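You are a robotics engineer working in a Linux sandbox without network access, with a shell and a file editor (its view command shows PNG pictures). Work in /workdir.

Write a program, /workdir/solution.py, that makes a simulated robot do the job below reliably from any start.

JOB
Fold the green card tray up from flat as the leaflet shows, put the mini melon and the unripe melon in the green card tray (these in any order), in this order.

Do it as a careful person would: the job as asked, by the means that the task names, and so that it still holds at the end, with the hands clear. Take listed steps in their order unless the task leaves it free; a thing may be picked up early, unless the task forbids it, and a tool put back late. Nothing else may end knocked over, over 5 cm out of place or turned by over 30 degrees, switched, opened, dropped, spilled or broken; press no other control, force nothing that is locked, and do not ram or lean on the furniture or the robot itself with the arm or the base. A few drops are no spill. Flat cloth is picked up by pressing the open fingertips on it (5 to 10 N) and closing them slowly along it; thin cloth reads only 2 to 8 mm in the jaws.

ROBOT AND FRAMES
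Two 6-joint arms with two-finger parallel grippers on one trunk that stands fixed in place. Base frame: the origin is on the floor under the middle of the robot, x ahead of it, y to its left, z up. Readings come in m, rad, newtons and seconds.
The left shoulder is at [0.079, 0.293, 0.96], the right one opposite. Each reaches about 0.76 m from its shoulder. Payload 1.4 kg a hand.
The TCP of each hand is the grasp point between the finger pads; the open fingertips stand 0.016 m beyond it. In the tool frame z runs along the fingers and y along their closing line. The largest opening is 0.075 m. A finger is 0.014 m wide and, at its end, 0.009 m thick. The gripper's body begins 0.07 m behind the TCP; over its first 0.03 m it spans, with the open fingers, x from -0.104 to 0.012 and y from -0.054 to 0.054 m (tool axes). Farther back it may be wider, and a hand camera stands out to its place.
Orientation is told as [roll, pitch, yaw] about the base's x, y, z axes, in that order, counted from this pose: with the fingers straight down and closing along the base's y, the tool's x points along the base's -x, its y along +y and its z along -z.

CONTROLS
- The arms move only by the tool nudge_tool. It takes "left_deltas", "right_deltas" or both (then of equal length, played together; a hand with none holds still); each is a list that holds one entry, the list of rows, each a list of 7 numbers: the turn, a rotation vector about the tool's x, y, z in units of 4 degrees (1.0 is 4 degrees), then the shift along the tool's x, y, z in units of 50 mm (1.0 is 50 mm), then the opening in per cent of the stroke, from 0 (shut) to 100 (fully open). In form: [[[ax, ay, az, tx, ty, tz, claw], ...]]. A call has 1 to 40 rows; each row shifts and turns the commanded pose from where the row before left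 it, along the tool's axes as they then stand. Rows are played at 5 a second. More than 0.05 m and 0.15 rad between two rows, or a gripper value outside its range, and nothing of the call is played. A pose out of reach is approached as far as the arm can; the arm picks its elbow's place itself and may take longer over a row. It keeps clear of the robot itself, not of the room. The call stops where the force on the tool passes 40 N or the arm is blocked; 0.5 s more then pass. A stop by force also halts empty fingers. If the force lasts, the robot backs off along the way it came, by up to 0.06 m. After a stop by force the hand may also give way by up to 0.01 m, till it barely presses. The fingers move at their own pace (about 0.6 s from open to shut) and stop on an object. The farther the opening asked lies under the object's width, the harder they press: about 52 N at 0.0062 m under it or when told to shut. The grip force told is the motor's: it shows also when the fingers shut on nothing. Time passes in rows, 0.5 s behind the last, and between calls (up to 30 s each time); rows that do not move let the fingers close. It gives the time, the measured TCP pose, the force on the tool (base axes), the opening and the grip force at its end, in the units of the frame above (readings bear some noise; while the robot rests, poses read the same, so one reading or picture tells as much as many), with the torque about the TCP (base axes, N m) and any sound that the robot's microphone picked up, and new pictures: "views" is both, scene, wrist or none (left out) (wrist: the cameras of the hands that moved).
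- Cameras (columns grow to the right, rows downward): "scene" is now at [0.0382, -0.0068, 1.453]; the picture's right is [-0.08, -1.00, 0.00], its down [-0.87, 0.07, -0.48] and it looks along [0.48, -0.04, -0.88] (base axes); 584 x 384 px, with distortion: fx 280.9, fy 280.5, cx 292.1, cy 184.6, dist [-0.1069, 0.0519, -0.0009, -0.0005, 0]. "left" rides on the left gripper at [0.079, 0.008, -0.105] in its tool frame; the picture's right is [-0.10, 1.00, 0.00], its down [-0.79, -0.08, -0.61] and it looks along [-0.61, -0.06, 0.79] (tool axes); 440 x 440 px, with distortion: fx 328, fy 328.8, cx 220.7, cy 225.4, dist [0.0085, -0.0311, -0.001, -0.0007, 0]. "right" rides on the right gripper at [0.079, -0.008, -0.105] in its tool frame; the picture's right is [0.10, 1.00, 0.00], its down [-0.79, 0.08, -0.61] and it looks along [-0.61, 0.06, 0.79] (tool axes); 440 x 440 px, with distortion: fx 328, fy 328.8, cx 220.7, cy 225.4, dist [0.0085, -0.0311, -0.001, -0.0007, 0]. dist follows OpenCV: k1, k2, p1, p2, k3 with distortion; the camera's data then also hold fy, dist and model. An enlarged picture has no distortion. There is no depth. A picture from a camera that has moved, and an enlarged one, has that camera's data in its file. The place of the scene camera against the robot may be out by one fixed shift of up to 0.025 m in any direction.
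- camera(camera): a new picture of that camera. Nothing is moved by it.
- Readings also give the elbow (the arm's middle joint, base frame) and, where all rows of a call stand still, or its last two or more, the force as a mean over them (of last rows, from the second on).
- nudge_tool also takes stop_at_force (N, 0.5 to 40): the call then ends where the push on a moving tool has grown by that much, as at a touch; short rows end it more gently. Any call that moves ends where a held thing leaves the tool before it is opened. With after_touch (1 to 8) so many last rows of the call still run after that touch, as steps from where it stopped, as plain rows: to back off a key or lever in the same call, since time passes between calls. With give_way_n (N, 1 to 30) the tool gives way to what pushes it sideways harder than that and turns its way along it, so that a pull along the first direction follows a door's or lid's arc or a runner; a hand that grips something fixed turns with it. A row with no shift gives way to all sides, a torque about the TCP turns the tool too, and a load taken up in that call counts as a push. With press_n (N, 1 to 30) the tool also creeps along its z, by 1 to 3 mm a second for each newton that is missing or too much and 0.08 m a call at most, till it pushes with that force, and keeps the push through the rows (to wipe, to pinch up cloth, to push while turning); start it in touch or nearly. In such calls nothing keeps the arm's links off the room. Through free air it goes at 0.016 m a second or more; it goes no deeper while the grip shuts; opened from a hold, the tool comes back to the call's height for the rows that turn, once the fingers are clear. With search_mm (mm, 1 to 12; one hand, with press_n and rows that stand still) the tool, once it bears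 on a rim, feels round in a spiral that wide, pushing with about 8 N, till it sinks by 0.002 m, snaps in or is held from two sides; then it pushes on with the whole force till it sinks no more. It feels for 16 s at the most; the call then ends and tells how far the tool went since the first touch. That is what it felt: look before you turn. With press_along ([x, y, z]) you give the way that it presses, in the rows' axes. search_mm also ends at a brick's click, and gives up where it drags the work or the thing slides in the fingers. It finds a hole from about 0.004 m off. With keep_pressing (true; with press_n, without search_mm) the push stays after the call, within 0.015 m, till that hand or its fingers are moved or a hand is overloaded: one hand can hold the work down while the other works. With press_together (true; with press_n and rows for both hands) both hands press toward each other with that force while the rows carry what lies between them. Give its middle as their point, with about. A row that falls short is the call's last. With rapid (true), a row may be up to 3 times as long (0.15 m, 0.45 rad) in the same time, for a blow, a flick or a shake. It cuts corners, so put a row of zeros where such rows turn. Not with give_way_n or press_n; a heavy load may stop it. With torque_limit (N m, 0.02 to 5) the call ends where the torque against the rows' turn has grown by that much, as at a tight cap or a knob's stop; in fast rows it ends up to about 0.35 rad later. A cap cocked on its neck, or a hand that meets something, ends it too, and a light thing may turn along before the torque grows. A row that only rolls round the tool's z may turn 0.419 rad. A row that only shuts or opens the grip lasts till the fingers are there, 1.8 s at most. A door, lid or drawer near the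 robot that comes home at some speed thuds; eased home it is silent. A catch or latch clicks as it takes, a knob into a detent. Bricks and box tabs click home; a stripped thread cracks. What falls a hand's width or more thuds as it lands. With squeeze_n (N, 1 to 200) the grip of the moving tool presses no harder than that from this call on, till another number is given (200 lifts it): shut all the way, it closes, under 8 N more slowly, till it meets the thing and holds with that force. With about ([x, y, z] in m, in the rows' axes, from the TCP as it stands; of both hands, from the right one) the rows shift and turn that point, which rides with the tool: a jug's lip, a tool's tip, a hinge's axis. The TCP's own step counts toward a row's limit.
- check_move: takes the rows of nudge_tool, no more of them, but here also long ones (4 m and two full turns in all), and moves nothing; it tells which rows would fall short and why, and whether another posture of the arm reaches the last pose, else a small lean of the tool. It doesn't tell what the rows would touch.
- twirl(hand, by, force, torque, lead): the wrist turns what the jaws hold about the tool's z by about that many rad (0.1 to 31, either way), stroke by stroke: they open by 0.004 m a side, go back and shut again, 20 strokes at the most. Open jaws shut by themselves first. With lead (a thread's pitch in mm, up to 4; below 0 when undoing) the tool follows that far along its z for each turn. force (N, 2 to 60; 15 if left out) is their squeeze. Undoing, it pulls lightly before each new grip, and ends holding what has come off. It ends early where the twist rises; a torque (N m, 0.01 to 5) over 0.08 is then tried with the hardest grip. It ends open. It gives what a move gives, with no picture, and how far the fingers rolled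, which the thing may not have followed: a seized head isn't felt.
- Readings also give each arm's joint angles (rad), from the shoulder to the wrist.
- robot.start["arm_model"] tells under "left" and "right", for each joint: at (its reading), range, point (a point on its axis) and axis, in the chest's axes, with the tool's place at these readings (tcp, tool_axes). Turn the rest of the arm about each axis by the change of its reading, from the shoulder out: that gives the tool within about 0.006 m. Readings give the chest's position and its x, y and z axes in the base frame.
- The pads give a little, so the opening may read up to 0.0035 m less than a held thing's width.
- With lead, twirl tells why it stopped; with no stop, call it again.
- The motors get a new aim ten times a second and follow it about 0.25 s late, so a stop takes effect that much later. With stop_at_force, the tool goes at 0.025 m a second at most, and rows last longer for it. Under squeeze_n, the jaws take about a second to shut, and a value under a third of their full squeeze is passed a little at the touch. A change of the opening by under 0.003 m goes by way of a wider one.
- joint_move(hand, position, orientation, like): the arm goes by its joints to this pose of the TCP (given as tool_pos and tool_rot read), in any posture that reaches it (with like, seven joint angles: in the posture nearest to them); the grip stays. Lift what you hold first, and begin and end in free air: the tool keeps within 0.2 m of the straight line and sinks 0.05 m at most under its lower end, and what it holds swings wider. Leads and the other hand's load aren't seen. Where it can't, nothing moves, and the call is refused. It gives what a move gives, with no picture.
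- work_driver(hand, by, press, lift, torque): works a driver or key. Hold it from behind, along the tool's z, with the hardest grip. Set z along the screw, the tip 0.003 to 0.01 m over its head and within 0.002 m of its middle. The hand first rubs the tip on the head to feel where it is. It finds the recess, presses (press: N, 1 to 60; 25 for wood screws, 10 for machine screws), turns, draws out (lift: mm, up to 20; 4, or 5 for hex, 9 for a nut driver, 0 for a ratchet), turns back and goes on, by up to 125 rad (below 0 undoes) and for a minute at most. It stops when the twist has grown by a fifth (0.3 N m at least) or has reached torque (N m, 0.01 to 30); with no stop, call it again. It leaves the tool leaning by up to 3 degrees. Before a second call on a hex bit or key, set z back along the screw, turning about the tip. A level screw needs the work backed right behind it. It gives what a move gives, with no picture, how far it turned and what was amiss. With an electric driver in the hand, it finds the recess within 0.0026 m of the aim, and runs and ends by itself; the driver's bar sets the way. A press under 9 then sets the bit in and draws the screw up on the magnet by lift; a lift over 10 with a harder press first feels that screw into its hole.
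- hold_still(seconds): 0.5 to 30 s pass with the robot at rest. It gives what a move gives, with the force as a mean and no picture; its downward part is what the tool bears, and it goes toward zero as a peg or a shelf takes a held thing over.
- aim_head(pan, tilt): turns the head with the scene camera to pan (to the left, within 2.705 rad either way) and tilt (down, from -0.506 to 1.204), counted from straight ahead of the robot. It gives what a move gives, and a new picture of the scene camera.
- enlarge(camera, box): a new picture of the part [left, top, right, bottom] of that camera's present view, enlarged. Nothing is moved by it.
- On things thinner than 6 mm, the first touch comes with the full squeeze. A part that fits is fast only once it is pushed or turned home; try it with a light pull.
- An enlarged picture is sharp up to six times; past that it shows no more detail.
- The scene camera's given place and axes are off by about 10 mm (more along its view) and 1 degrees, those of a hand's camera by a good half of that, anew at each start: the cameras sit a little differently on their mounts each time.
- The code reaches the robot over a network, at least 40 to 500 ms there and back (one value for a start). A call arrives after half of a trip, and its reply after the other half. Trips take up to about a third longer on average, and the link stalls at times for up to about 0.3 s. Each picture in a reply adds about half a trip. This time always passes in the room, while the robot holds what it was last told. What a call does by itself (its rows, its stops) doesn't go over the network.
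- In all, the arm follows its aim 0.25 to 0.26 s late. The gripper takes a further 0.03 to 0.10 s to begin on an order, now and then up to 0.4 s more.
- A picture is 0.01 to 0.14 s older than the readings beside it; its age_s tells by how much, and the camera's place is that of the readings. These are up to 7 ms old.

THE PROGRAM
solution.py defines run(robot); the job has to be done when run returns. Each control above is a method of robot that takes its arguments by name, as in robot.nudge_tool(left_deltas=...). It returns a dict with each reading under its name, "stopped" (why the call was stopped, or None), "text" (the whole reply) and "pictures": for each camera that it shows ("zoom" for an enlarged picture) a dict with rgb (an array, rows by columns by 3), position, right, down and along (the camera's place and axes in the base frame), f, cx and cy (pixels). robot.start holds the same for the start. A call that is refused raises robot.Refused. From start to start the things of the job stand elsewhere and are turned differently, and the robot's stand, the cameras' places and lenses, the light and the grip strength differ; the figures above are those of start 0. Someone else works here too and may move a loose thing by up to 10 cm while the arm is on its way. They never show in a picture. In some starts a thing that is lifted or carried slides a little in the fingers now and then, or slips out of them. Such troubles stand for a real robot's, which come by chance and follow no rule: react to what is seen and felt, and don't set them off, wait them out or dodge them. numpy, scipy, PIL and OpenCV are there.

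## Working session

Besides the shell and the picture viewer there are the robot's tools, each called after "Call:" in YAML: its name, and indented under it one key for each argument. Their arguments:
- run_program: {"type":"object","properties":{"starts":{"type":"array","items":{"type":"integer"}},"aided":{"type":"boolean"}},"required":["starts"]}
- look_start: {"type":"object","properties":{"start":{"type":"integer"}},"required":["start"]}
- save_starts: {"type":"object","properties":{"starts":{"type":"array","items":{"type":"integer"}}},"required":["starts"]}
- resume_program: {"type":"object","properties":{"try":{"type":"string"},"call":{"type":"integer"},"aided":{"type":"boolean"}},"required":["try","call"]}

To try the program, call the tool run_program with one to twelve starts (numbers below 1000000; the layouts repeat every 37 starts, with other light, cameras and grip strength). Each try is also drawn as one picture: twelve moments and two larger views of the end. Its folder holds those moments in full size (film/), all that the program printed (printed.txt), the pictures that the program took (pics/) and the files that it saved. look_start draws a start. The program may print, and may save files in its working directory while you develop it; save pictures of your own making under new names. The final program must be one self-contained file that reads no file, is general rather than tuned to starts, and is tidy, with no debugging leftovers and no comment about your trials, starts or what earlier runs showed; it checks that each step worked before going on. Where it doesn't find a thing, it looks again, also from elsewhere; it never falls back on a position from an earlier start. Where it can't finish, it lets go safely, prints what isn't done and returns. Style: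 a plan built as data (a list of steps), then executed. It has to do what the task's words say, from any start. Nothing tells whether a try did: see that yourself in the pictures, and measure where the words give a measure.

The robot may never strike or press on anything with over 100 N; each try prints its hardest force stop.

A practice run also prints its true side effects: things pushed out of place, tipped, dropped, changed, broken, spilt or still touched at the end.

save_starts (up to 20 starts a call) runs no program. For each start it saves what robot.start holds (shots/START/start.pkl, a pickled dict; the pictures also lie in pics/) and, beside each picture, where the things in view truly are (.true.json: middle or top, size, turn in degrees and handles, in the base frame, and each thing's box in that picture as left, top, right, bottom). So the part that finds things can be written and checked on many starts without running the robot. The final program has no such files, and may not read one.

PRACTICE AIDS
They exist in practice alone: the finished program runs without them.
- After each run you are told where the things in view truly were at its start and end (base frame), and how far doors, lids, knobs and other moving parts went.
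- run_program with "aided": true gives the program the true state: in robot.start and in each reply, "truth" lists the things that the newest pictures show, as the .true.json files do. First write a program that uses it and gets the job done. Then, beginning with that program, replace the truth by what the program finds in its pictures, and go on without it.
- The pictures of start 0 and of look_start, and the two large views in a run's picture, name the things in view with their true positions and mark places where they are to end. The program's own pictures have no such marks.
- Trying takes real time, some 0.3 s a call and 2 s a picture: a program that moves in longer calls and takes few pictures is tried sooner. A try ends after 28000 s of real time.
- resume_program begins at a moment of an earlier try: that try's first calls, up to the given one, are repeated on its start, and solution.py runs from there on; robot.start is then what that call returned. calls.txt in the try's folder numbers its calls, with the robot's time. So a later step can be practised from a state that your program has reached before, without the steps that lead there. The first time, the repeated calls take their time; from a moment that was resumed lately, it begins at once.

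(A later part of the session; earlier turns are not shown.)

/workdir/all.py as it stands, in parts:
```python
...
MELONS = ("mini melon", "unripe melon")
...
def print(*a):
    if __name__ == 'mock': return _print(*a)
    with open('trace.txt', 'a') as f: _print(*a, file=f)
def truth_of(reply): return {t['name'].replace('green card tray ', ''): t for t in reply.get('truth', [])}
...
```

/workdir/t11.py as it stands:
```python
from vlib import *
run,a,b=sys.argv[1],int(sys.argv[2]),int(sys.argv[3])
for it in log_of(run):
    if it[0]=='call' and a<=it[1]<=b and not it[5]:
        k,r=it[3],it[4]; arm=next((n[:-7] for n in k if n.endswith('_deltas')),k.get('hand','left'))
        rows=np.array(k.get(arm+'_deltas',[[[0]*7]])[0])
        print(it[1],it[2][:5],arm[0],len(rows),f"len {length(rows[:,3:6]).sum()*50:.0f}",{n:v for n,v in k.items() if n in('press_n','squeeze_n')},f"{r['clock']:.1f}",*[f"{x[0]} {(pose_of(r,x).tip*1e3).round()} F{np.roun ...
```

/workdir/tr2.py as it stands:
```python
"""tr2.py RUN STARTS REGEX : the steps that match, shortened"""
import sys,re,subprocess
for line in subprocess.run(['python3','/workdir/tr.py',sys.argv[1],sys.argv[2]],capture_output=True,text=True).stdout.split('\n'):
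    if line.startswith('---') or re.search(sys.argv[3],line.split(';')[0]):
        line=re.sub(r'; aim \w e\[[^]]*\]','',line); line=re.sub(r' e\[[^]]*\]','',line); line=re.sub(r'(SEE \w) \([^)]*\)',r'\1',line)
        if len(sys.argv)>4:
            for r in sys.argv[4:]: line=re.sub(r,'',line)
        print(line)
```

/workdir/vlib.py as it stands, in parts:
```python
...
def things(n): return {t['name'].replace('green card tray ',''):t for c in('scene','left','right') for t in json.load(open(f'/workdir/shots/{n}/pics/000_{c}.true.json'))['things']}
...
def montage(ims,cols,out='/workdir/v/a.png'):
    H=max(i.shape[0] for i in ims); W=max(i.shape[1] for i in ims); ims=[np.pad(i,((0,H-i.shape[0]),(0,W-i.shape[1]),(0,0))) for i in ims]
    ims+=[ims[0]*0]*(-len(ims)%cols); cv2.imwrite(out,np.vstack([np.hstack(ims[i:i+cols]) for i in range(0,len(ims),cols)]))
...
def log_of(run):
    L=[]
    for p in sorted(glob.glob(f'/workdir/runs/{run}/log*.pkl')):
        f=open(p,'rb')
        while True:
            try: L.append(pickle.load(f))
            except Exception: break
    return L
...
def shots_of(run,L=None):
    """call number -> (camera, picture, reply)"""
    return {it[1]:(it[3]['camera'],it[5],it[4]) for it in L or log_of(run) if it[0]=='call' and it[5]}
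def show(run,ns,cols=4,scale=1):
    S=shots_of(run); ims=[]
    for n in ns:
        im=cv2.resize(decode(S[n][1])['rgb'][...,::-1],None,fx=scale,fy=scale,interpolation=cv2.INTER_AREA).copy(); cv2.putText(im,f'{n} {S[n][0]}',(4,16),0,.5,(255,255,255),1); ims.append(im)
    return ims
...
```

```bash
cd /workdir && cat sh.py; ls runs/051* | head -30; python3 tr2.py 051 50 '.' | cut -c1-330 | tail -32
```

```text
"""sh.py RUN_startN cols scale n1 n2 ... | a-b : montage of logged pictures"""
from vlib import *
run=sys.argv[1]; S=shots_of(run); ns=[]
for a in sys.argv[4:]:
    if '-' in a: lo,hi=map(int,a.split('-')); ns+=[n for n in S if lo<=n<=hi]
    else: ns.append(int(a))
ims=[]
for n in ns:
    im=decode(S[n][1])['rgb'][...,::-1]; s=float(sys.argv[3])*440/max(im.shape[:2])
    im=cv2.resize(im,None,fx=s,fy=s,interpolation=cv2.INTER_AREA).copy(); cv2.putText(im,f'{n} {S[n][0]}',(4,16),0,.5,(255,255,255),1); ims.append(im)
montage(ims,int(sys.argv[2])); print(ns)
runs/051_start21:
calls.txt
film
film.png
log00.pkl
log01.pkl
log02.pkl
log03.pkl
pics
printed.txt
solution.py
trace.txt

runs/051_start37:
calls.txt
film
film.png
log00.pkl
pics
printed.txt
solution.py
trace.txt

runs/051_start38:
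calls.txt
film
film.png
log00.pkl
log01.pkl
log02.pkl
#61 169s fold far W; hold [83 -27] l at [36 127 -3] z(.36,-.22) x-145; pushed l [32 30 31] F[-2 5 11] w.0 (.266,.082,-58) W0,139 [-1 E0,-8] [+1 E0,-8]; pushed -1 l [32 24 22] F[-3 4 19] w.0 (.266,.083,-58) W0,152 [-1 E0,-47] [+1 E0,-47]; SEE l W1,93 [-1 E0,-36] [+1 E-2,-34]
#89 drag to (.304,.200,-48) W; SEE l W2,93 [-1 E0,-35] [+1 E-2,-34] s.93W off 10mm
#106 280s lift near W; hold [-46 25] r at [42 -134 2] z(-.25,-.10) x179; at edge 7 dz 3 True r [44 -135 7] F[-1 -4 -2] w.0; lifted r [42 -77 58] F[-1 -5 1] w.0 (.307,.207,-42) W0,92 [-1 E0,-33] [+1 E0,-33]; SEE r W-1,94 [-1 E0,-35 O0 I-3(t-0)] [+1 E0,-33]
#129 345s lift near W; hold [-47 23] r at [42 -133 1] z(-.25,-.10) x179; at edge 6 dz 2 True r [44 -136 7] F[0 -9 0] w.0; lifted r [43 -77 57] F[-0 -4 0] w.0 (.316,.212,-38) W0,92 [-1 E0,-33] [+1 E0,-17]; SEE r W0,94 [-1 E0,-34 O0 I-3(t-0)] [+1 E0,-33] E++-16
#145 drag to (.386,.121,-38) W; aim l E++-10; SEE l W2,93 [-1 E1,-33] [+1 E0,-32] s.83W off 12mm E++-7
#161 453s lift near W; aim l E++-5; aim r E++-5; hold [85 9] r at [41 -127 1] z(.13,-.10) x1; at edge 6 dz 4 True r [40 -130 10] F[-1 -8 -1] w.3; lifted r [40 -106 56] F[-1 -14 2] w.3 (.372,.133,-37) W53,93 [-1 E0,-32] [+1 E1,-25]; !! right hand did not get where it was sent; NOWAY .000 .011 [.013 .18 ] [[.99, .86, 1.29, 1.09, 1
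#196 drag to (.412,-.020,-56) ; SEE l W24,93 [-1 E1,-33] [+1 E2,-26] s.88W off 10mm
#209 drag to (.422,-.037,-54) ; SEE l W24,93 [-1 E1,-33] [+1 E1,-26] s.85W off 9mm
#222 618s fold near W; hold [-89 26] r at [32 -132 8] z(-.36,.22) x150; pushed r [33 -42 34] F[3 -7 10] w.0 (.421,-.023,-53) W140,93 [-1 E-9,-32] [+1 E-9,-25]; pushed -2 r [33 -38 26] F[4 -8 17] w.0 (.421,-.023,-53) W147,93 [-1 E-28,-32] [+1 E-28,-25]; SEE r W87,94 [-1 E-17,-33 O-1 I-3(t-0)] [+1 E2,-25] E+-+18
#247 drag to (.369,.068,-83) W; aim r E+-+18; SEE r W86,94 [-1 E-15,-33] [+1 E2,-26 O-2 I-1(t0)] s.74W off 10mm E+-+17
#264 751s turn in near ear of left end; aim r E+-+16; aim l E+-+15; hold [42 -1] l at [-169 -93 29] z(.17,-.00) x-15; pushed l [-87 -60 47] F[-0 3 -0] w.1 (.357,.059,-82) W80,92 [-1 E143,-32] [+1 E-12,-25]; SEE l W80,93 [-1 E86,-33] [+1 E-3,-26] E+-+10
#283 drag to (.335,.030,-82) W; aim l E+-+10; SEE l W80,95 [-1 E86,-33] [+1 E-3,-26 O-3 I-1(t0)] s.54W off 24mm W--8 E+-+10
#302 drag to (.325,.053,-80) W; aim l s.89W off 10mm E+-+11; SEE l W80,93 [-1 E87,-33] [+1 E-2,-26 O-2 I-1(t0)] s.82W off 9mm W--8 E+-+10
#317 870s turn in far ear of left end; aim r W--8 E+-+10; aim l W--8 E+-+10; hold [80 -2] l at [-162 90 31] z(.00,.00) x-15; pushed l [-84 45 46] F[-4 -3 1] w.1 (.322,.053,-79) W88,82 [-1 E85,163] [+1 E-12,-25]; SEE l W80,82 [-1 E87,96] [+1 E-2,-28] W--8 E+-+10
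#337 922s turn in near ear of right end; aim l W--8 E+-+11; aim r W--8 E+-+12; hold [-40 -1] r at [166 -82 33] z(-.17,-.00) x-164; pushed r [84 -63 50] F[0 4 -1] w.0 (.322,.054,-79) W77,82 [-1 E85,97] [+1 E150,-25]; SEE r W80,83 [-1 E87,97] [+1 E90,-27]
#360 975s turn in far ear of right end; hold [-43 -1] r at [159 90 28] z(-.16,-.17) x179; pushed r [82 51 52] F[3 -6 1] w.0 (.323,.053,-79) W77,79 [-1 E85,97] [+1 E89,160]; SEE r W80,82 [-1 E87,97] [+1 E89,96]
#382 1039s straighten near W; hold [-43 -1] r at [91 -90 51] z(-.37,.00) x180; pushed r [91 -81 55] F[-1 -4 0] w.1 (.324,.053,-79) W92,84 [-1 E85,97] [+1 E89,96]; SEE r W88,85 [-1 E86,97] [+1 E90,96]
#393 1055s lift flap of right end; hold [-45 -5] r at [251 -5 -2] z(.10,-.00) x-90; at edge 5 dz -12 True r [255 -4 -11] F[6 -0 5] w.0; lifted r [220 -2 65] F[-0 1 -2] w.0 (.325,.053,-79) W89,84 [-1 E85,97] [+1 E89,96]; SEE r W88,86 [-1 E86,97] [+1 E90,98]
#411 1082s lift flap of right end; hold [-45 -5] r at [251 -5 -2] z(.10,.00) x-90; at edge 4 dz -12 True r [255 -3 -11] F[6 1 3] w.2; lifted r [229 -3 66] F[3 1 -1] w.2 (.325,.053,-79) W89,84 [+1 E89,96 O23 I25(t13)]; SEE r W88,86 [-1 E87,97] [+1 E90,98 O4 I-3(t-0)]
#428 1110s lift flap of right end; hold [-45 -5] r at [250 -5 -2] z(.10,.00) x-90; at edge 3 dz -12 True r [256 -4 -11] F[6 -4 5] w.0; lifted r [227 -4 65] F[2 -1 -2] w.0 (.326,.052,-79) W89,84 [+1 E89,96 O30 I18(t10)]; SEE r W87,86 [-1 E87,97] [+1 E90,98 O8 I-2(t0)]
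#445 1147s raise outer wall of right end; hold [-43 -5] r at [253 -6 -3] z(-.20,-.00) x-119; pushed r [107 -6 100] F[2 -3 3] w.0 (.327,.052,-79) W88,84 [+1 E89,96 O62 I76(t63)]; SEE r W88,85 [+1 E88,96 O30 I41(t36)]
#463 1196s roll inner wall of right end over; hold [-44 -4] r at [197 -6 75] z(.00,-.17) x-90; pushed r [100 -8 26] F[-2 1 7] w31.1 (.328,.052,-79) W88,91 [+1 E90,91 O89 I152(t98)]; pinched r [109 -9 28] F[-4 5 6] w8.4 O9.0 I18.0(t70); pressed r [110 -9 25] F[-1 -2 17] w9.2 O89.9 I18.2(t74); pressed r [110 -10 24] F[-2 1 21] w9.
#499 1267s lift flap of left end; aim r E+++7; aim l E--+4 E+++7; hold [3 0] l at [-255 -5 -2] z(-.10,-.00) x-90; at edge 5 dz -1 True l [-259 -4 -0] F[-5 2 0] w.0; lifted l [-230 -4 79] F[-4 -1 -2] w.0 (.330,.052,-81) W88,90 [-1 E84,96 O27 I24(t12)] [+1 E90,90 O90 I179(t80)]; SEE l W87,92 [-1 E87,98 O4 I-2(t-1)] [+1 E89,96 O92 
#523 1310s lift flap of left end; aim l E--+4 E+++7; hold [2 0] l at [-254 -5 -3] z(-.10,-.00) x-90; at edge 1 dz -1 True l [-263 -6 0] F[-8 -1 -0] w.3; lifted l [-232 -5 79] F[-4 1 -1] w.3 (.330,.052,-81) W88,90 [-1 E84,96 O27 I20(t11)] [+1 E90,90 O90 I179(t80)]; SEE l W87,92 [-1 E87,98 O5 I-1(t-1)] [+1 E89,96 O92 I180(t80)] E-
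#538 1337s raise outer wall of left end; aim r E+++7; aim l E+++7; hold [36 1] l at [-256 -6 -4] z(.08,.20) x-30; pushed l [-106 -5 103] F[-3 -2 1] w.0 (.331,.053,-81) W88,87 [-1 E87,96 O64 I76(t60)] [+1 E90,90 O90 I179(t80)]; SEE l W89,88 [-1 E86,97 O32 I40(t33)] [+1 E89,96 O91 I180(t80)] E+++7
#562 1389s roll inner wall of left end over; aim r E+++7; aim l E+++7; hold [81 1] l at [-200 -6 78] z(.00,.00) x-90; pushed l [-110 -6 24] F[1 1 4] w28.9 (.331,.053,-81) W88,90 [-1 E90,93 O90 I153(t99)] [+1 E90,90 O90 I179(t80)]; pinched l [-119 -6 25] F[2 2 0] w8.7 O9.0 I18.0(t70); pressed l [-120 -8 23] F[-1 -0 27] w8.7 O9.0 
#602 1466s pick up mini melon; melons m [.647 -.355 .771] off [10 1 -1] 1; grasp r short 0 tilt 32 slope 8 skew 1; melons m [.648 -.357 .77 ] off [11 -1 -2] 1 u [.598 -.27 .77 ] off [11 -0 -2] -2; grasp r short 0 tilt 32 slope 8 skew 2; stage 1 lag [2 1 -1] now [-2 -13 4] r [455 190 69] F[-7 -15 4] w74.3; melons m [.65 -.357 .76
#619 1516s pick up mini melon; melons m [.647 -.355 .771] off [10 1 -1] 1; grasp r short 0 tilt 32 slope 8 skew 1; melons m [.648 -.356 .77 ] off [11 -0 -2] 1 u [.598 -.269 .769] off [11 1 -3] -3; grasp r short 0 tilt 32 slope 8 skew 2; stage 1 lag [2 0 -2] now [-1 -12 7] r [454 189 71] F[-9 -18 5] w74.7; melons m [.649 -.358 .7
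#633 1553s pick up mini melon; melons m [.647 -.355 .771] off [10 1 -1] 1; grasp r short 0 tilt 32 slope 8 skew 1; melons m [.648 -.357 .77 ] off [11 -1 -2] 1 u [.598 -.27 .769] off [11 -0 -3] -3; grasp r short 0 tilt 32 slope 8 skew 2; stage 1 lag [1 -0 -1] now [-4 -13 4] r [454 188 67] F[-8 -18 4] w74.5; melons m [.65 -.358 .7
#647 1588s pick up mini melon; melons m [.647 -.355 .771] off [10 1 -1] 1; grasp r short 0 tilt 32 slope 8 skew 1; melons m [.648 -.356 .77 ] off [11 -0 -2] 1 u [.598 -.27 .77 ] off [11 0 -2] -2; grasp r short 0 tilt 32 slope 8 skew 2; stage 1 lag [2 -0 -3] now [-2 -12 4] r [454 190 68] F[-9 -17 6] w74.4; melons m [.65 -.358 .76
#661 1632s pick up mini melon; melons m [.647 -.355 .771] off [10 1 -1] 0; grasp r short 0 tilt 32 slope 8 skew 1; melons m [.648 -.357 .771] off [11 -1 -1] 1 u [.598 -.271 .77 ] off [11 -1 -2] -3; grasp r short 0 tilt 32 slope 8 skew 2; stage 1 lag [-0 -1 -2] now [-4 -12 5] r [455 187 69] F[-8 -17 5] w74.6; melons m [.649 -.358
#675 1670s pick up mini melon; melons m [.647 -.355 .771] off [10 1 -1] 0; grasp r short 0 tilt 32 slope 8 skew 1; melons m [.648 -.356 .77 ] off [11 -0 -2] 1 u [.597 -.27 .77 ] off [10 -0 -2] -3; grasp r short 0 tilt 32 slope 8 skew 2; stage 1 lag [3 -0 -3] now [-4 -12 4] r [455 188 67] F[-9 -21 5] w74.7; melons m [.65 -.358 .7
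```

```bash
cd /workdir && python3 - <<'E'
from vlib import *
ims=[cv2.imread(f'/workdir/shots/{n}/pics/000_scene.png') for n in (13,14)]
ims+= [cv2.resize(i,None,fx=1,fy=1) for i in show('051_start50',[n for n in shots_of('051_start50') if 600<=n<=612][:4],4,1)]
montage(ims,3)
E
tail -20 runs/051_start50/printed.txt | cut -c1-300; python3 tr2.py 051 50 'melon' | sed -n 2p | cut -c300-1200
```

```text
 w74.3; melons m [.65 -.357 .767] off [13 -1 -5] 1 u [.601 -.267 .765] off [14 3 -7] -5; grasp r short 0 tilt 32 slope 8 skew 2; STOP #611 stopped in row 2 (right hand): arm was blocked (forearm on something outside); com; !! right hand was stopped: stopped in row 2 (right hand): arm was blocked (forearm on something outside); commanded pose is now measured one; aim l E-++7 E+++7
```

View /workdir/v/a.png

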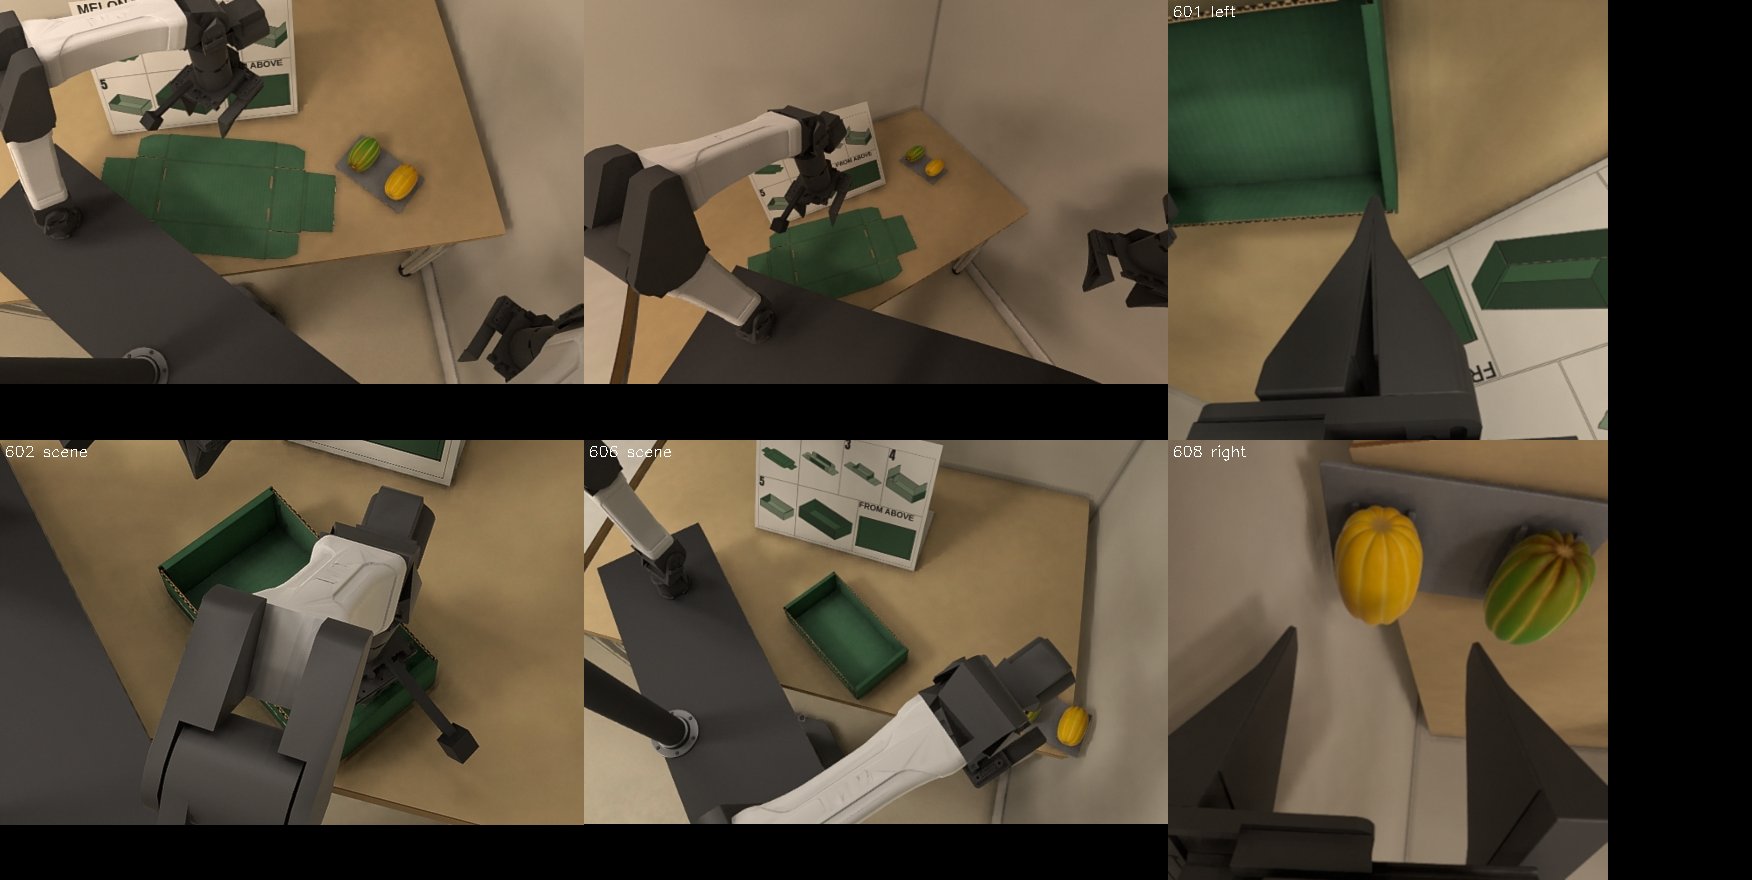

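View /workdir/runs/051_start50/film.png

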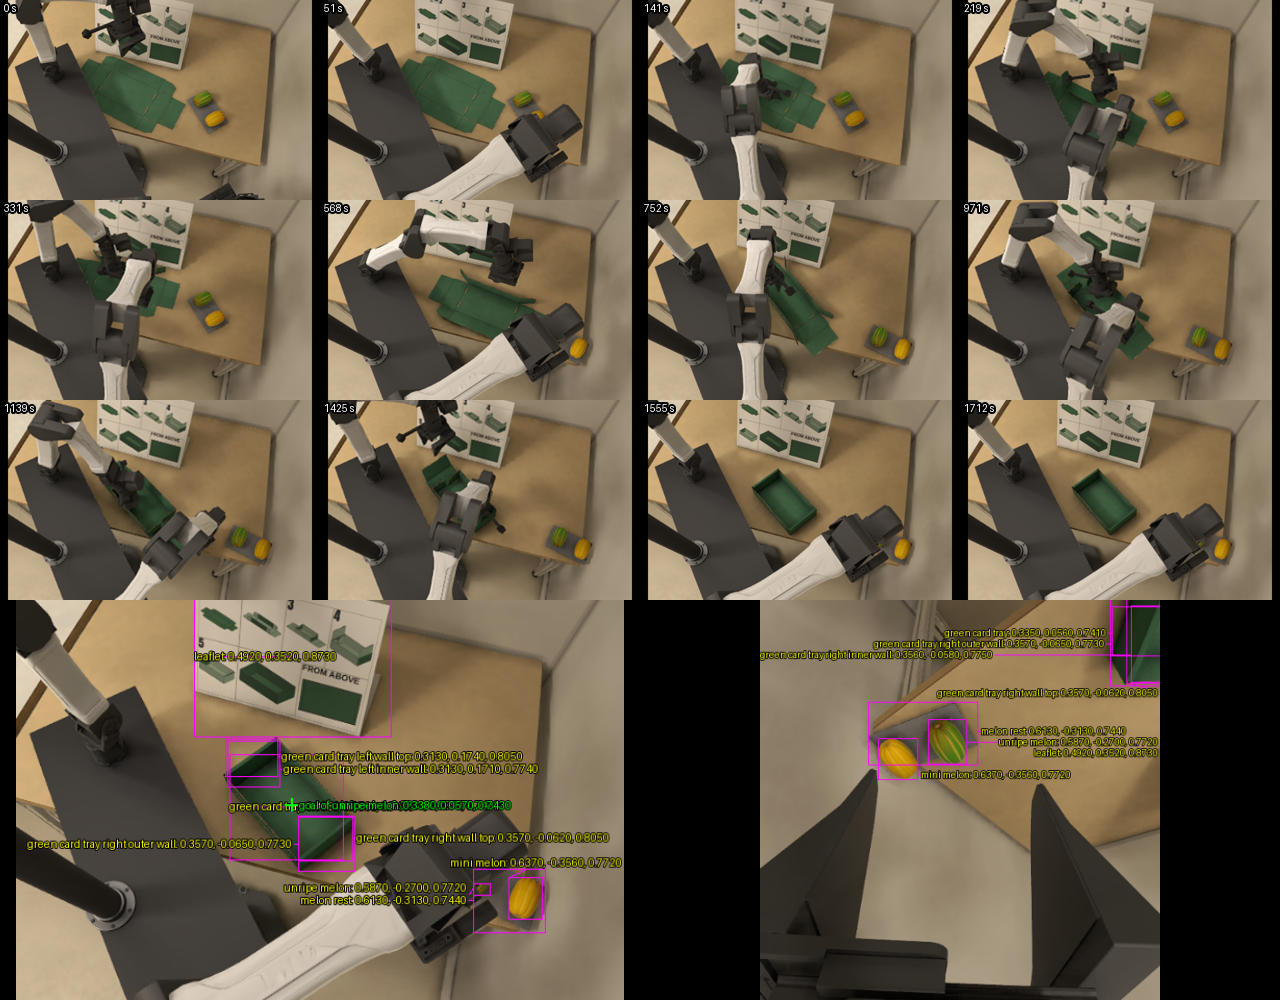

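```bash
cd /workdir && cat e9.py; python3 - <<'E'
from vlib import *
L=log_of('051_start50'); last=None
for it in L:
    if it[0]=='call' and it[5]:
        T=truth_of(it[4])
        if 'melon rest' in T:
            c=T['melon rest']['centre']
            if last is None: print(T['melon rest'])
            if c!=last: print(it[1],c,T['melon rest'].get('yaw'),[T[k]['centre'] for k in MELONS if k in T]); last=c
print([ (n,things(n)['melon rest']) for n in range(37) if 'melon rest' in things(n)][:2])
E
grep -v "^ " runs/051_start50/printed.txt | tail -5 | cut -c1-400; python3 tr2.py 051 43 '.' | cut -c1-420 | tail -12
```

```text
def make_plan(melons):
    return [("melon", [replace(step, tries=2) for step in melon_steps(name)]) for name in melons]
{'name': 'melon rest', 'centre': [0.55, -0.107, 0.744], 'size': [0.1, 0.172, 0.009], 'yaw': -2.0, 'tilt': 0, 'foot_top_z': [0.74, 0.749]}
8 [0.55, -0.107, 0.744] -2.0 [[0.548, -0.157, 0.772], [0.553, -0.058, 0.772]]
163 [0.58, -0.152, 0.744] -11.0 [[0.57, -0.201, 0.772], [0.589, -0.103, 0.772]]
194 [0.58, -0.153, 0.744] -10.0 [[0.589, -0.103, 0.772]]
606 [0.613, -0.313, 0.744] 31.0 [[0.637, -0.356, 0.772], [0.587, -0.27, 0.772]]
[(0, {'name': 'melon rest', 'centre': [0.716, -0.137, 0.744], 'size': [0.1, 0.172, 0.009], 'yaw': 106.0, 'tilt': 0, 'foot_top_z': [0.74, 0.749], 'box': [167, 275, 243, 344]}), (8, {'name': 'melon rest', 'centre': [0.495, -0.304, 0.744], 'size': [0.1, 0.172, 0.009], 'yaw': -174.0, 'tilt': 0, 'foot_top_z': [0.74, 0.749], 'box': [-8, 190, 142, 257]})]
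#351 drag to (.400,.164,-88) W; aim l s.70W off 2mm W-+6 W+-6 E-+-4 O-+5; SEE l W94,67 [-1 E93,95 O5 I-3(t-0)] [+1 E95,-3 O4 I-1(t-0)] s.79W off 4mm O-+5
#369 872s turn in far ear of right end; aim l O-+5; aim r O-+5; hold [-40 2] r at [166 79 33] z(-.32,.00) x-147; pushed r [82 65 59] F[6 -6 1] w.0 (.395,.159,-88) W92,64 [-1 E95,97] [+1 E94,159]; SEE r W93,65 [-1 E93,96 O5 I-2(t-0)] [+1 E93,95 O4 I-1(t-0)] O-+5 O++4
#389 912s straighten far W; aim r O-+5 O++5; hold [-38 2] r at [92 93 50] z(-.37,.16) x-145; pushed r [91 73 57] F[-1 9 -0] w.0 (.395,.159,-88) W92,92 [-1 E95,97] [+1 E94,95]; SEE r W93,81 [-1 E93,96 O6 I-2(t-0)] [+1 E93,95 O6 I-1(t-0)] O-+6 O++6
#400 927s straighten far W; aim r O-+6 O++6; hold [-39 4] r at [94 72 54] z(-.37,.16) x-145; pushed r [95 74 57] F[-0 6 0] w.0 (.395,.159,-88) W92,92 [-1 E94,97] [+1 E94,95]; SEE r W93,81 [-1 E93,96 O7 I-1(t-0)] [+1 E93,94 O6 I0(t-0)] O-+7 O++6
#411 942s raise outer wall of right end; aim r O-+7 O++6; hold [-40 3] r at [250 -3 2] z(-.19,.19) x-149; pushed r [96 -2 112] F[3 -4 -0] w.0 (.395,.159,-88) W92,82 [-1 E94,97] [+1 E94,95]; SEE r W93,81 [-1 E93,96 O7 I-1(t-0)] [+1 E93,94 O2 I4(t-0)] O-+7
#426 972s lift flap of right end; aim r O-+7; hold [-40 3] r at [249 -3 -2] z(.10,-.00) x-90; at edge 10 dz -1 True r [248 -2 2] F[8 -4 0] w.0; lifted r [219 -3 81] F[6 -5 1] w.0 (.395,.159,-88) W92,82 [+1 E94,95 O27 I22(t12)]; SEE r W93,81 [-1 E93,96 O7 I0(t-0)] [+1 E93,95 O7 I-7(t-1)] O-+7
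#442 1020s lift flap of right end; aim r O-+7; hold [-40 2] r at [249 -2 -2] z(.10,-.00) x-90; at edge 5 dz -1 True r [252 -1 1] F[5 6 2] w.1; lifted r [220 -2 79] F[4 -5 -0] w.1 (.395,.159,-88) W92,82 [+1 E94,95 O34 I16(t9)]; SEE r W93,81 [-1 E93,96 O7 I0(t-0)] [+1 E93,95 O10 I-6(t-0)] O-+7
#457 1060s raise outer wall of right end; aim r O-+7; hold [-40 2] r at [250 -3 4] z(-.19,.19) x-149; pushed r [97 -1 112] F[6 -5 2] w.0 (.395,.159,-88) W92,82 [+1 E94,94 O90 I29(t21)]; SEE r W93,81 [-1 E93,96 O7 I0(t-0)] [+1 E93,94 O51 I7(t10)] O-+7
#473 1103s roll inner wall of right end over; aim l O-+7; aim r O-+7; hold [-81 1] r at [190 -4 92] z(-.00,.17) x-90; pushed r [100 -3 30] F[1 -0 2] w31.4 (.395,.160,-88) W91,86 [+1 E91,90 O89 I154(t95)]; pinched r [105 -3 32] F[-3 1 2] w8.3 O9.3 I18.0(t69); pressed r [106 -3 29] F[-4 2 15] w9.0 O9.3 I18.1(t73); pressed r [106 -3 28] F[0 -1 15] w9.1 O9.3 I18.3(t76); pinched r [109 -4 29] F[1 -1 0] w8.2 O9.4 I18.3(t77
#530 1192s roll inner wall of right end over; !! arms cannot reach that part of tray; SEE l W92,83 [-1 E94,96 O5 I-1(t0)] [+1 E93,94 O88 I99(t78)] E+-+4 E+++5 O-+4 I+-56
#540 1231s roll inner wall of right end over; !! arms cannot reach that part of tray; SEE l W92,84 [-1 E94,96 O4 I-1(t0)] [+1 E93,94 O88 I101(t78)] E+-+4 E+++5 I+-54
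#545 1251s roll inner wall of right end over; !! arms cannot reach that part of tray; SEE l W92,84 [-1 E94,96 O3 I-1(t0)] [+1 E93,94 O88 I104(t78)] E+-+4 E+++5 I+-52; Stopped: could not roll inner wall of right end over Not done: close right end; close left end; put melons in tray.
```

```bash
cd /workdir && grep -n "#473" -A32 runs/051_start43/trace.txt | cut -c1-200; python3 tr2.py 051 50 '.' | cut -c1-330 | head -7; python3 t11.py 051_start50 143 166 | cut -c1-200
```

```text
132:== #473 1103s roll the inner wall of the right end over
133-   aim l  s0.86 d[-0.  1.  1.] off 5mm O-+7
134-   aim r  s0.85 d[ 2. -1.  0.] off 4mm O-+7
135-   hold [-81.   1.] posture r at [190.  -4.  92.] z(-0.00,0.17) x-90
136-   pushed r [100.  -3.  30.] F[ 1. -0.  2.] w31.4 (0.395,0.160,-88) W91,86 [-1 E94,97 O0 I0(t-0)] [+1 E91,90 O89 I154(t95)]
137-   pinched r [105.  -3.  32.] F[-3.  1.  2.] w8.3 O90.3 I180.0(t69)
138-   pressed r [106.  -3.  29.] F[-4.  2. 15.] w9.0 O90.3 I180.1(t73)
139-   pressed r [106.  -3.  28.] F[ 0. -1. 15.] w9.1 O90.3 I180.3(t76)
140-   pinched r [109.  -4.  29.] F[ 1. -1.  0.] w8.2 O90.4 I180.3(t77)
141-   pressed r [107.  -4.  24.] F[ 4. -4.  6.] w8.2 O90.4 I180.2(t77)
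142-   pressed r [107.  -4.  23.] F[-2.  2. 13.] w8.2 O90.4 I180.2(t77)
143-   pinched r [108.  -5.  30.] F[-0.  0. -1.] w8.3 O90.4 I180.3(t76)
144-   pressed r [109.  -6.  24.] F[ 1. -1.  7.] w9.4 O90.4 I180.2(t77)
145-   pressed r [110.  -6.  23.] F[ 0. -1. 12.] w9.4 O90.4 I180.2(t78)
146-   pinched r [108.  -5.  30.] F[ 0. -0. -1.] w8.6 O90.3 I180.2(t76)
147-   pressed r [108.  -6.  23.] F[-3.  2.  8.] w9.1 O90.4 I180.3(t77)
148-   pressed r [108.  -5.  22.] F[ 3. -4. 11.] w9.2 O90.4 I180.3(t79)
149-   pinched r [110.  -5.  30.] F[2. 0. 0.] w8.6 O90.4 I180.3(t78)
150-   pressed r [108.  -4.  25.] F[-2.  4.  8.] w8.6 O90.4 I180.3(t78)
151-   pressed r [107.  -5.  24.] F[ 1. -1. 11.] w8.7 O90.4 I180.2(t78)
152-   SEE r (0.406,0.164,-90) W93,83 [-1 E94,96 O7 I0(t0)] [+1 E93,94 O88 I97(t78)] s0.88 d[ 2. -1. -2.] off 5mm E+-+4 E+++5 O-+6 I+-82
153-== #530 1192s roll the inner wall of the right end over
154-Trouble in trying to roll the inner wall of the right end over: the arms cannot reach that part of the tray
155-   SEE l (0.406,0.164,-90) W92,83 [-1 E94,96 O5 I-1(t0)] [+1 E93,94 O88 I99(t78)] s0.78 d[ 1. -1. -2.] off 5mm E+-+4 E+++5 O-+4 I+-56
156-== #540 1231s roll the inner wall of the right end over
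157-Trouble in trying to roll the inner wall of the right end over: the arms cannot reach that part of the tray
158-   SEE l (0.406,0.164,-90) W92,84 [-1 E94,96 O4 I-1(t0)] [+1 E93,94 O88 I101(t78)] s0.79 d[ 1. -0. -2.] off 5mm E+-+4 E+++5 I+-54
159-== #545 1251s roll the inner wall of the right end over
160-Trouble in trying to roll the inner wall of the right end over: the arms cannot reach that part of the tray
161-   SEE l (0.406,0.164,-90) W92,84 [-1 E94,96 O3 I-1(t0)] [+1 E93,94 O88 I104(t78)] s0.79 d[ 1. -0. -2.] off 5mm E+-+4 E+++5 I+-52
162-Stopped: could not roll the inner wall of the right end over. Not done: close the right end; close the left end; put the melons in the tray.
--- 50
survey (.307,.146,-58) W0,-2 share .92 11mm scene [-12 0 11 -7 -13 -1] mounts {'l': [-3.0, 4.0, 11.0], 'r': [-.0, 2.0, 5.0]}; melons m [.552 -.158 .782] off [4 -1 10] 1 u [.563 -.057 .771] off [10 1 -1] -3; leaflet [.419 .278] 42 [-.008 -.008]
#23 31s lift far W; hold [46 -13] l at [51 129 -5] z(-.13,.10) x-179; at edge 2 dz 1 True l [52 136 2] F[-2 4 6] w.0; lifted l [52 116 41] F[-0 9 -2] w.0 (.298,.147,-58) W0,37 ; SEE l W3,13
#44 drag to (.277,.055,-58) W; SEE l W4,12 [+1 E0,-2] s.92W off 11mm W-+4
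#61 169s fold far W; hold [83 -27] l at [36 127 -3] z(.36,-.22) x-145; pushed l [32 30 31] F[-2 5 11] w.0 (.266,.082,-58) W0,139 [-1 E0,-8] [+1 E0,-8]; pushed -1 l [32 24 22] F[-3 4 19] w.0 (.266,.083,-58) W0,152 [-1 E0,-47] [+1 E0,-47]; SEE l W1,93 [-1 E0,-36] [+1 E-2,-34]
#89 drag to (.304,.200,-48) W; SEE l W2,93 [-1 E0,-35] [+1 E-2,-34] s.93W off 10mm
#106 280s lift near W; hold [-46 25] r at [42 -134 2] z(-.25,-.10) x179; at edge 7 dz 3 True r [44 -135 7] F[-1 -4 -2] w.0; lifted r [42 -77 58] F[-1 -5 1] w.0 (.307,.207,-42) W0,92 [-1 E0,-33] [+1 E0,-33]; SEE r W-1,94 [-1 E0,-35 O0 I-3(t-0)] [+1 E0,-33]
143 nudge r 3 len 100 {} 396.0 l [302. 257. 742.] F[-0.  2. 24.] w0.0 g44 r [269.  92. 906.] F[-1. -2. -2.] w0.0 g44 
146 nudge r 13 len 431 {} 430.1 l [302. 257. 742.] F[-1.  2. 25.] w0.0 g44 r [ 342. -285. 1069.] F[1. 1. 2.] w74.7 g0 
147 nudge l 8 len 102 {} 432.4 l [302. 257. 835.] F[ 1.  0. -2.] w0.0 g44 r [ 342. -285. 1069.] F[ 0.  1. -0.] w74.7 g0 
148 joint l 1 len 0 {} 433.4 l [302. 257. 835.] F[-1.  0. -0.] w0.0 g44 r [ 342. -285. 1070.] F[ 0.  1. -0.] w74.7 g0 
149 nudge l 10 len 99 {} 436.2 l [370. 266. 905.] F[-4.  3. -1.] w74.5 g0 r [ 342. -285. 1070.] F[-0. -1. -0.] w74.7 g0 
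152 nudge l 2 len 0 {} 439.0 l [370. 265. 905.] F[-1.  0. -0.] w40.0 g0 r [ 342. -285. 1070.] F[ 0.  0. -0.] w74.7 g0 
153 nudge l 6 len 135 {} 440.9 l [368. 259. 774.] F[-0. -1.  2.] w40.0 g0 r [ 342. -285. 1070.] F[ 1.  0. -0.] w74.7 g0 
154 nudge l 3 len 0 {'squeeze_n': 14} 445.0 l [368. 259. 773.] F[-2.  1.  1.] w2.7 g15 r [ 342. -285. 1070.] F[ 1. -0.  0.] w74.7 g0 
155 nudge l 9 len 106 {} 447.5 l [421. 178. 776.] F[-5.  4.  1.] w2.7 g15 r [ 342. -285. 1070.] F[1. 1. 0.] w74.7 g0 
156 nudge l 2 len 0 {'squeeze_n': 200} 449.3 l [422. 178. 777.] F[-2.  2.  0.] w39.4 g0 r [ 342. -285. 1070.] F[ 0.  1. -1.] w74.7 g0 
157 nudge l 4 len 54 {} 450.9 l [422. 177. 824.] F[-1. -1. -2.] w39.4 g0 r [ 342. -285. 1070.] F[-0.  0. -1.] w74.7 g0 
158 nudge l 6 len 123 {} 452.9 l [422. 175. 900.] F[ 2. -0.  1.] w39.4 g0 r [ 343. -285. 1070.] F[ 1. -0.  0.] w74.7 g0 
162 nudge l 4 len 89 {} 457.4 l [459.  91. 896.] F[ 5. -2.  1.] w74.4 g0 r [ 342. -285. 1070.] F[1. 0. 0.] w74.7 g0 
165 nudge l 2 len 0 {} 460.4 l [458.  90. 896.] F[ 3. -1.  0.] w0.0 g44 r [ 342. -285. 1070.] F[ 0.  1. -0.] w74.7 g0 
166 nudge l 6 len 134 {} 462.4 l [458.  90. 763.] F[ 0. -1.  2.] w0.0 g44 r [ 342. -285. 1070.] F[1. 0. 1.] w74.7 g0 
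```

```bash
cd /workdir && for s in 21 41 45 48 50 51 56 73 38; do echo "--- $s"; grep -E "roll the|seat the|pinched|pressed|HEARD|pushed . .*O(8|9). I1[3-9]" runs/051_start$s/trace.txt | sed -E 's/ +/ /g; s/\. / /g; s/\.\]/]/g; s/\[ /[/g; s/\([0-9.,-]*\) //; s/pinched ./P/; s/pressed rim ./RIM/; s/pressed ./p/; s/HEARD.*click.*/CLICK/; s/== #[0-9]* [0-9]*s roll the inner wall of the/\n==/' | tr '\n' ';' | sed 's/;==/\n==/g' | sed -E 's/\[-?[0-9]+ -?[0-9]+ (-?[0-9]+)\] F\[(-?[0-9]+) -?[0-9]+ (-?[0-9]+)\]/z\1 F\2,\3/g' | cut -c1-700; echo; done
```

```text
--- 21

== right end over; pushed r z25 F-1,3 w30.9 W86,91 [-1 E94,96 O0 I1(t1)] [+1 E90,90 O89 I154(t97)]; P z27 F-1,3 w8.6 O89.9 I178.9(t69); p z24 F-1,15 w8.8 O89.8 I180.2(t76); CLICK; p z22 F-1,19 w8.9 O89.7 I180.3(t81); RIM z61 F-0,27 w0.1 O90.4 I179.3(t87); pushed l z54 F-3,1 w0.0 W91,91 [-1 E94,96 O0 I1(t0)] [+1 E90,90 O90 I179(t92)]; pushed l z110 F-4,2 w0.1 W91,91 [-1 E93,95 O90 I37(t26)] [+1 E90,90 O90 I179(t95)];
== left end over; pushed l z30 F-0,6 w30.6 W91,91 [-1 E93,94 O90 I153(t99)] [+1 E90,90 O90 I179(t94)]; P z31 F4,1 w8.4 O90.4 I180.0(t69); p z29 F1,20 w8.4 O90.3 I180.0(t68); p z27 F-1,26 w8.4 O90.4 I180.0(t68); P z30 F2,-0 w8.1 O90.4 I180.0(t68); p z23 F-2,5 w8.2 O90.4 I180.0(t68); p z22 F-2,12 w8.2 O90.4 I180.0(t68); P z30 F3,-1 w8.1 O90.3 I180.0(t68); p z21 F-1,2 w10.0 O90.4 I180.0(t70); p z19 F-4,8 w10.0 O90.4 I180.1(t71); P z30 F2,1 w8.0 O90.4 I179.8(t66); p z24 F-0,10 w8.9 O90.4 I179.9(t67); p z22 F-0,16 w9.1 O90.4 I180.3(t76); P z30 F-1,1 w8.6 O90.4 I180.3(t77); p z24 F-3,8 w8.6 O90.4 I180.2(t77); p z24 F-3,16 w8.6 O90.4 I180.3(t77);
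== left end over; pushed l z22 F-4,1 w30.5 W91,91 [-1 E90,90 O90 I179(t79)] [+1 E90,90 O90 I179(t94)]; CLICK; P z26 F3,-0 w9.0 O90.3 I180.3(t78); p z20 F-3,9 w9.5 O90.4 I180.3(t78); RIM z62 F0,28 w0.0 O89.7 I180.4(t92);

--- 41

== right end over; pushed r z28 F-1,5 w31.6 W90,90 [-1 E92,95 O0 I0(t-0)] [+1 E91,91 O89 I150(t98)]; P z28 F-4,3 w9.1 O89.8 I178.6(t70); p z26 F1,22 w9.3 O89.9 I178.7(t69); p z21 F-0,20 w9.7 O89.9 I178.7(t69); P z24 F-2,0 w8.7 O90.0 I180.1(t70); p z21 F-1,13 w8.7 O90.0 I180.1(t70); p z20 F2,19 w8.7 O90.0 I180.1(t70); P z23 F-1,-0 w8.4 O90.0 I180.0(t69); p z21 F2,9 w8.9 O89.9 I180.1(t72); CLICK; p z19 F2,14 w9.2 O89.7 I180.3(t81); RIM z61 F1,28 w0.0 O90.4 I179.3(t86); pushed l z105 F-1,-1 w0.1 W90,90 [-1 E92,94 O5 I7(t9)] [+1 E90,90 O90 I179(t86)]; pushed l z105 F-1,1 w0.1 W90,89 [-1 E92,94 O74 I63(t50)] [+1 E90,90 O90 I179(t86)];
== left end over; pushed l z25 F-1,6 w31.0 W90,89 [-1 E91,92 O90 I151(t99)] [+1 E90,90 O90 I179(t86)]; P z26 F1,4 w8.6 O90.0 I180.0(t70); p z24 F0,20 w8.6 O90.0 I180.1(t70); p z22 F2,25 w8.6 O89.8 I180.3(t78); P z23 F-1,-1 w9.1 O89.7 I180.3(t80); p z20 F-1,16 w9.1 O89.9 I180.3(t80); CLICK; p z20 F1,23 w9.1 O89.7 I180.3(t80); RIM z60 F0,28 w0.2 O90.4 I180.4(t92);

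--- 45

== right end over; pushed r z27 F-1,4 w31.0 W90,91 [-1 E93,97 O0 I0(t0)] [+1 E94,92 O90 I150(t99)]; P z27 F-4,4 w8.1 O89.8 I180.2(t74); p z25 F-4,14 w8.8 O89.8 I180.2(t77); CLICK; p z23 F-3,19 w8.9 O89.7 I180.3(t80); RIM z59 F-1,30 w0.0 O89.6 I179.3(t89); pushed l z107 F-2,2 w0.0 W89,91 [-1 E92,96 O90 I26(t14)] [+1 E90,90 O90 I179(t89)];
== left end over; pushed l z26 F1,5 w31.6 W89,91 [-1 E93,94 O90 I150(t99)] [+1 E90,90 O90 I179(t89)]; P z27 F1,3 w8.4 O90.0 I180.1(t71); p z25 F-0,20 w8.5 O90.1 I180.1(t71); p z24 F1,26 w8.5 O90.1 I180.1(t71); P z27 F0,0 w8.9 O90.0 I180.0(t70); p z20 F0,8 w9.0 O90.4 I180.1(t70); p z19 F0,13 w9.0 O90.4 I180.0(t70); P z24 F-0,-1 w8.0 O90.3 I179.9(t67); p z19 F-1,8 w9.3 O90.4 I180.0(t68); p z18 F-1,12 w9.4 O90.4 I180.2(t73); P z25 F1,-0 w8.4 O90.3 I180.2(t75); p z20 F0,12 w9.1 O90.4 I180.2(t75); CLICK; p z19 F-1,15 w9.1 O90.4 I180.3(t80); RIM z60 F0,28 w0.0 O89.8 I179.3(t82);

--- 48

== right end over; pushed r z33 F-3,17 w32.2 W90,91 [-1 E96,98 O0 I1(t1)] [+1 E90,90 O89 I150(t96)]; P z34 F-3,14 w8.5 O89.9 I180.2(t74); CLICK; p z28 F-1,24 w9.7 O89.7 I180.4(t80); RIM z62 F-1,29 w0.0 O89.6 I179.3(t92); pushed l z104 F-4,1 w0.0 W88,91 [-1 E95,98 O91 I34(t20)] [+1 E90,90 O90 I179(t92)];
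== left end over; pushed l z27 F-1,6 w29.9 W88,91 [-1 E93,94 O90 I151(t99)] [+1 E90,90 O90 I179(t92)]; P z26 F3,1 w8.7 O89.9 I180.1(t71); CLICK; p z23 F1,18 w9.1 O89.7 I180.3(t80); RIM z61 F-2,27 w0.0 O90.4 I179.3(t85);

--- 50

== right end over; pushed r z26 F-2,7 w31.1 W88,91 [-1 E84,97 O0 I0(t0)] [+1 E90,91 O89 I152(t98)]; P z28 F-4,6 w8.4 O90.0 I180.0(t70); p z25 F-1,17 w9.2 O89.9 I180.2(t74); p z24 F-2,21 w9.3 O89.8 I180.3(t78); P z26 F-2,3 w9.0 O89.7 I180.3(t80); p z23 F-1,15 w9.0 O89.7 I180.3(t80); p z22 F-0,20 w9.0 O89.7 I180.3(t80); CLICK; P z26 F-1,3 w8.3 O89.9 I180.4(t80); p z23 F-1,16 w9.1 O89.7 I180.3(t80); RIM z59 F2,26 w0.0 O89.7 I179.3(t80); pushed l z103 F-3,1 w0.0 W88,87 [-1 E87,96 O64 I76(t60)] [+1 E90,90 O90 I179(t80)];
== left end over; pushed l z24 F1,4 w28.9 W88,90 [-1 E90,93 O90 I153(t99)] [+1 E90,90 O90 I179(t80)]; P z25 F2,0 w8.7 O90.0 I180.0(t70); p z23 F-1,27 w8.7 O90.0 I180.1(t71); p z20 F-1,30 w8.7 O89.9 I180.1(t72); P z24 F1,-0 w9.2 O89.9 I178.8(t69); p z21 F-0,22 w8.6 O89.9 I180.1(t71); CLICK; p z19 F0,26 w8.9 O89.7 I180.3(t80); RIM z61 F-2,27 w0.0 O90.4 I179.3(t87);

--- 51

== right end over; pushed r z25 F-1,4 w29.3 W88,91 [-1 E98,95 O0 I2(t1)] [+1 E90,90 O89 I152(t98)]; P z26 F1,2 w9.1 O89.8 I178.2(t70); p z23 F1,16 w9.8 O89.9 I178.3(t70); p z23 F-0,22 w9.7 O89.9 I178.3(t70); P z24 F-2,2 w9.3 O89.9 I178.7(t69); p z22 F0,13 w9.0 O90.0 I180.0(t70); p z21 F-2,19 w8.9 O90.0 I180.0(t70); P z22 F-1,-0 w8.3 O89.9 I180.1(t71); p z19 F-0,9 w8.9 O89.9 I180.1(t71); p z18 F1,13 w9.0 O89.8 I180.2(t76); P z21 F-4,0 w8.4 O89.7 I180.3(t79); p z19 F3,8 w8.8 O89.7 I180.3(t79); p z18 F1,14 w8.8 O89.7 I180.3(t80); CLICK; P z22 F-3,-0 w8.8 O89.7 I180.3(t80); p z19 F-0,10 w8.8 O89.7 I180.3(t80); RIM z59 F-0,25 w0.1 O90.4 I179.3(t83); pushed l z101 F-3,2 w0.0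 W87,91 [-1 E97,94 O90 
== left end over; pushed l z26 F-2,8 w30.6 W90,91 [-1 E94,94 O90 I151(t99)] [+1 E90,90 O90 I179(t83)]; P z26 F2,2 w8.5 O89.9 I178.9(t70); CLICK; p z23 F0,21 w9.1 O89.7 I180.4(t80); RIM z62 F-0,27 w0.2 O90.4 I179.3(t89);

--- 56

== right end over; pushed r z29 F3,1 w31.7 W91,86 [-1 E89,89 O1 I1(t1)] [+1 E90,90 O90 I154(t99)]; P z32 F2,1 w8.2 O90.4 I180.0(t69); p z29 F-5,12 w8.8 O90.4 I180.1(t71); p z27 F3,14 w8.9 O90.4 I180.1(t72); P z30 F2,1 w9.1 O90.4 I180.3(t78); p z25 F5,5 w9.2 O90.4 I180.3(t78); p z24 F4,10 w9.2 O90.4 I180.3(t78); P z32 F-2,1 w8.4 O90.4 I180.3(t77); p z25 F5,5 w10.2 O90.4 I180.3(t79); p z24 F-3,12 w9.6 O90.4 I180.3(t79); CLICK; P z30 F-5,0 w8.4 O90.4 I180.3(t78); p z24 F2,4 w9.3 O90.4 I180.3(t78); RIM z62 F-2,30 w0.0 O89.6 I179.4(t89); pushed l z104 F-2,2 w0.2 W91,86 [-1 E90,90 O90 I33(t22)] [+1 E90,90 O90 I179(t89)];
== left end over; pushed l z27 F1,4 w29.3 W91,86 [-1 E90,92 O90 I151(t98)] [+1 E90,90 O90 I179(t89)]; P z26 F1,1 w8.2 O90.3 I180.0(t69); p z24 F1,15 w9.0 O90.3 I180.2(t73); CLICK; p z22 F1,18 w9.2 O90.4 I180.3(t80); RIM z61 F0,27 w0.1 O89.6 I180.4(t92);

--- 73

== right end over; pushed l z22 F2,2 w29.5 W91,91 [-1 E96,88 O0 I1(t1)] [+1 E92,90 O90 I149(t98)]; P z24 F-4,1 w9.6 O89.8 I177.8(t70); p z19 F2,20 w10.2 O89.8 I178.0(t70); p z17 F-0,21 w10.2 O89.8 I178.1(t70); P z22 F-2,-0 w9.8 O89.8 I178.2(t70); p z19 F2,20 w9.8 O89.9 I178.4(t70); p z17 F1,26 w9.8 O89.9 I178.5(t70); P z21 F-2,0 w8.7 O89.9 I178.9(t69); CLICK; p z17 F0,12 w9.3 O89.7 I180.3(t81); RIM z58 F2,28 w0.0 O90.4 I179.3(t86); pushed r z105 F-3,2 w0.0 W91,91 [-1 E96,90 O90 I30(t20)] [+1 E90,90 O90 I179(t86)];
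== left end over; pushed r z28 F1,4 w31.5 W91,91 [-1 E94,90 O90 I149(t98)] [+1 E90,90 O90 I179(t86)]; P z29 F1,3 w8.9 O89.9 I178.7(t70); p z27 F1,22 w9.3 O89.9 I178.9(t69); CLICK; p z22 F1,18 w9.4 O89.7 I180.4(t82); RIM z62 F-0,28 w0.0 O90.4 I179.3(t86);

--- 38

== right end over;Trouble in trying to roll the inner wall of the right end over: the right hand was stopped: stopped in row 29 (right hand): the force on the tool passed its limit at 45 N (the readings are from after the stop); the commanded pose is now the measured one;
== right end over;Trouble in trying to roll the inner wall of the right end over: the right hand was stopped: stopped in row 30 (right hand): the force on the tool passed its limit at 43 N (the readings are from after the stop); the commanded pose is now the measured one;
== right end over;Trouble in trying to roll the inner wall of the right end over: the right hand was stopped: stopped in row 30 (right hand): the force on the tool passed its limit at 44 N (the readings are from after the stop); the commanded pose is now the measured one;
== right end over;Trouble in trying to roll the inner wall of the right end over: the right hand was stopped: stopped in row 30 (right hand): the force on the tool passed its limit at 43 N (the readings are from after the stop); the commanded pose is now the measured one;Stopped: could not roll the inner wall of the right end over Not done: close the right end; close the left end; put the melons in the tray.;
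```

```bash
cd /workdir && grep -il "someone\|slip" runs/05*/printed.txt runs/04[5-9]*/printed.txt | head; python3 - <<'E'
from vlib import *
S=shots_of('051_start41'); a=[n for n in S if 478<=n<=528 and S[n][0]=='right']; print(a)
S2=shots_of('051_start21'); b=[n for n in S2 if 650<=n<=657 and S2[n][0]=='left']; print(b)
S3=shots_of('051_start51'); c=[n for n in S3 if 631<=n<=645 and S3[n][0]=='right']; print(c)
montage(show('051_start41',[a[1],a[2],a[-1]],4,.8)+show('051_start21',b[-2:],4,.8)+show('051_start51',c[:3],4,.8),4)
E
```

```text
[479, 481, 483, 494, 499, 501, 503, 512, 517, 524, 526, 528]
[653, 655, 657]
[637, 639, 641]
```

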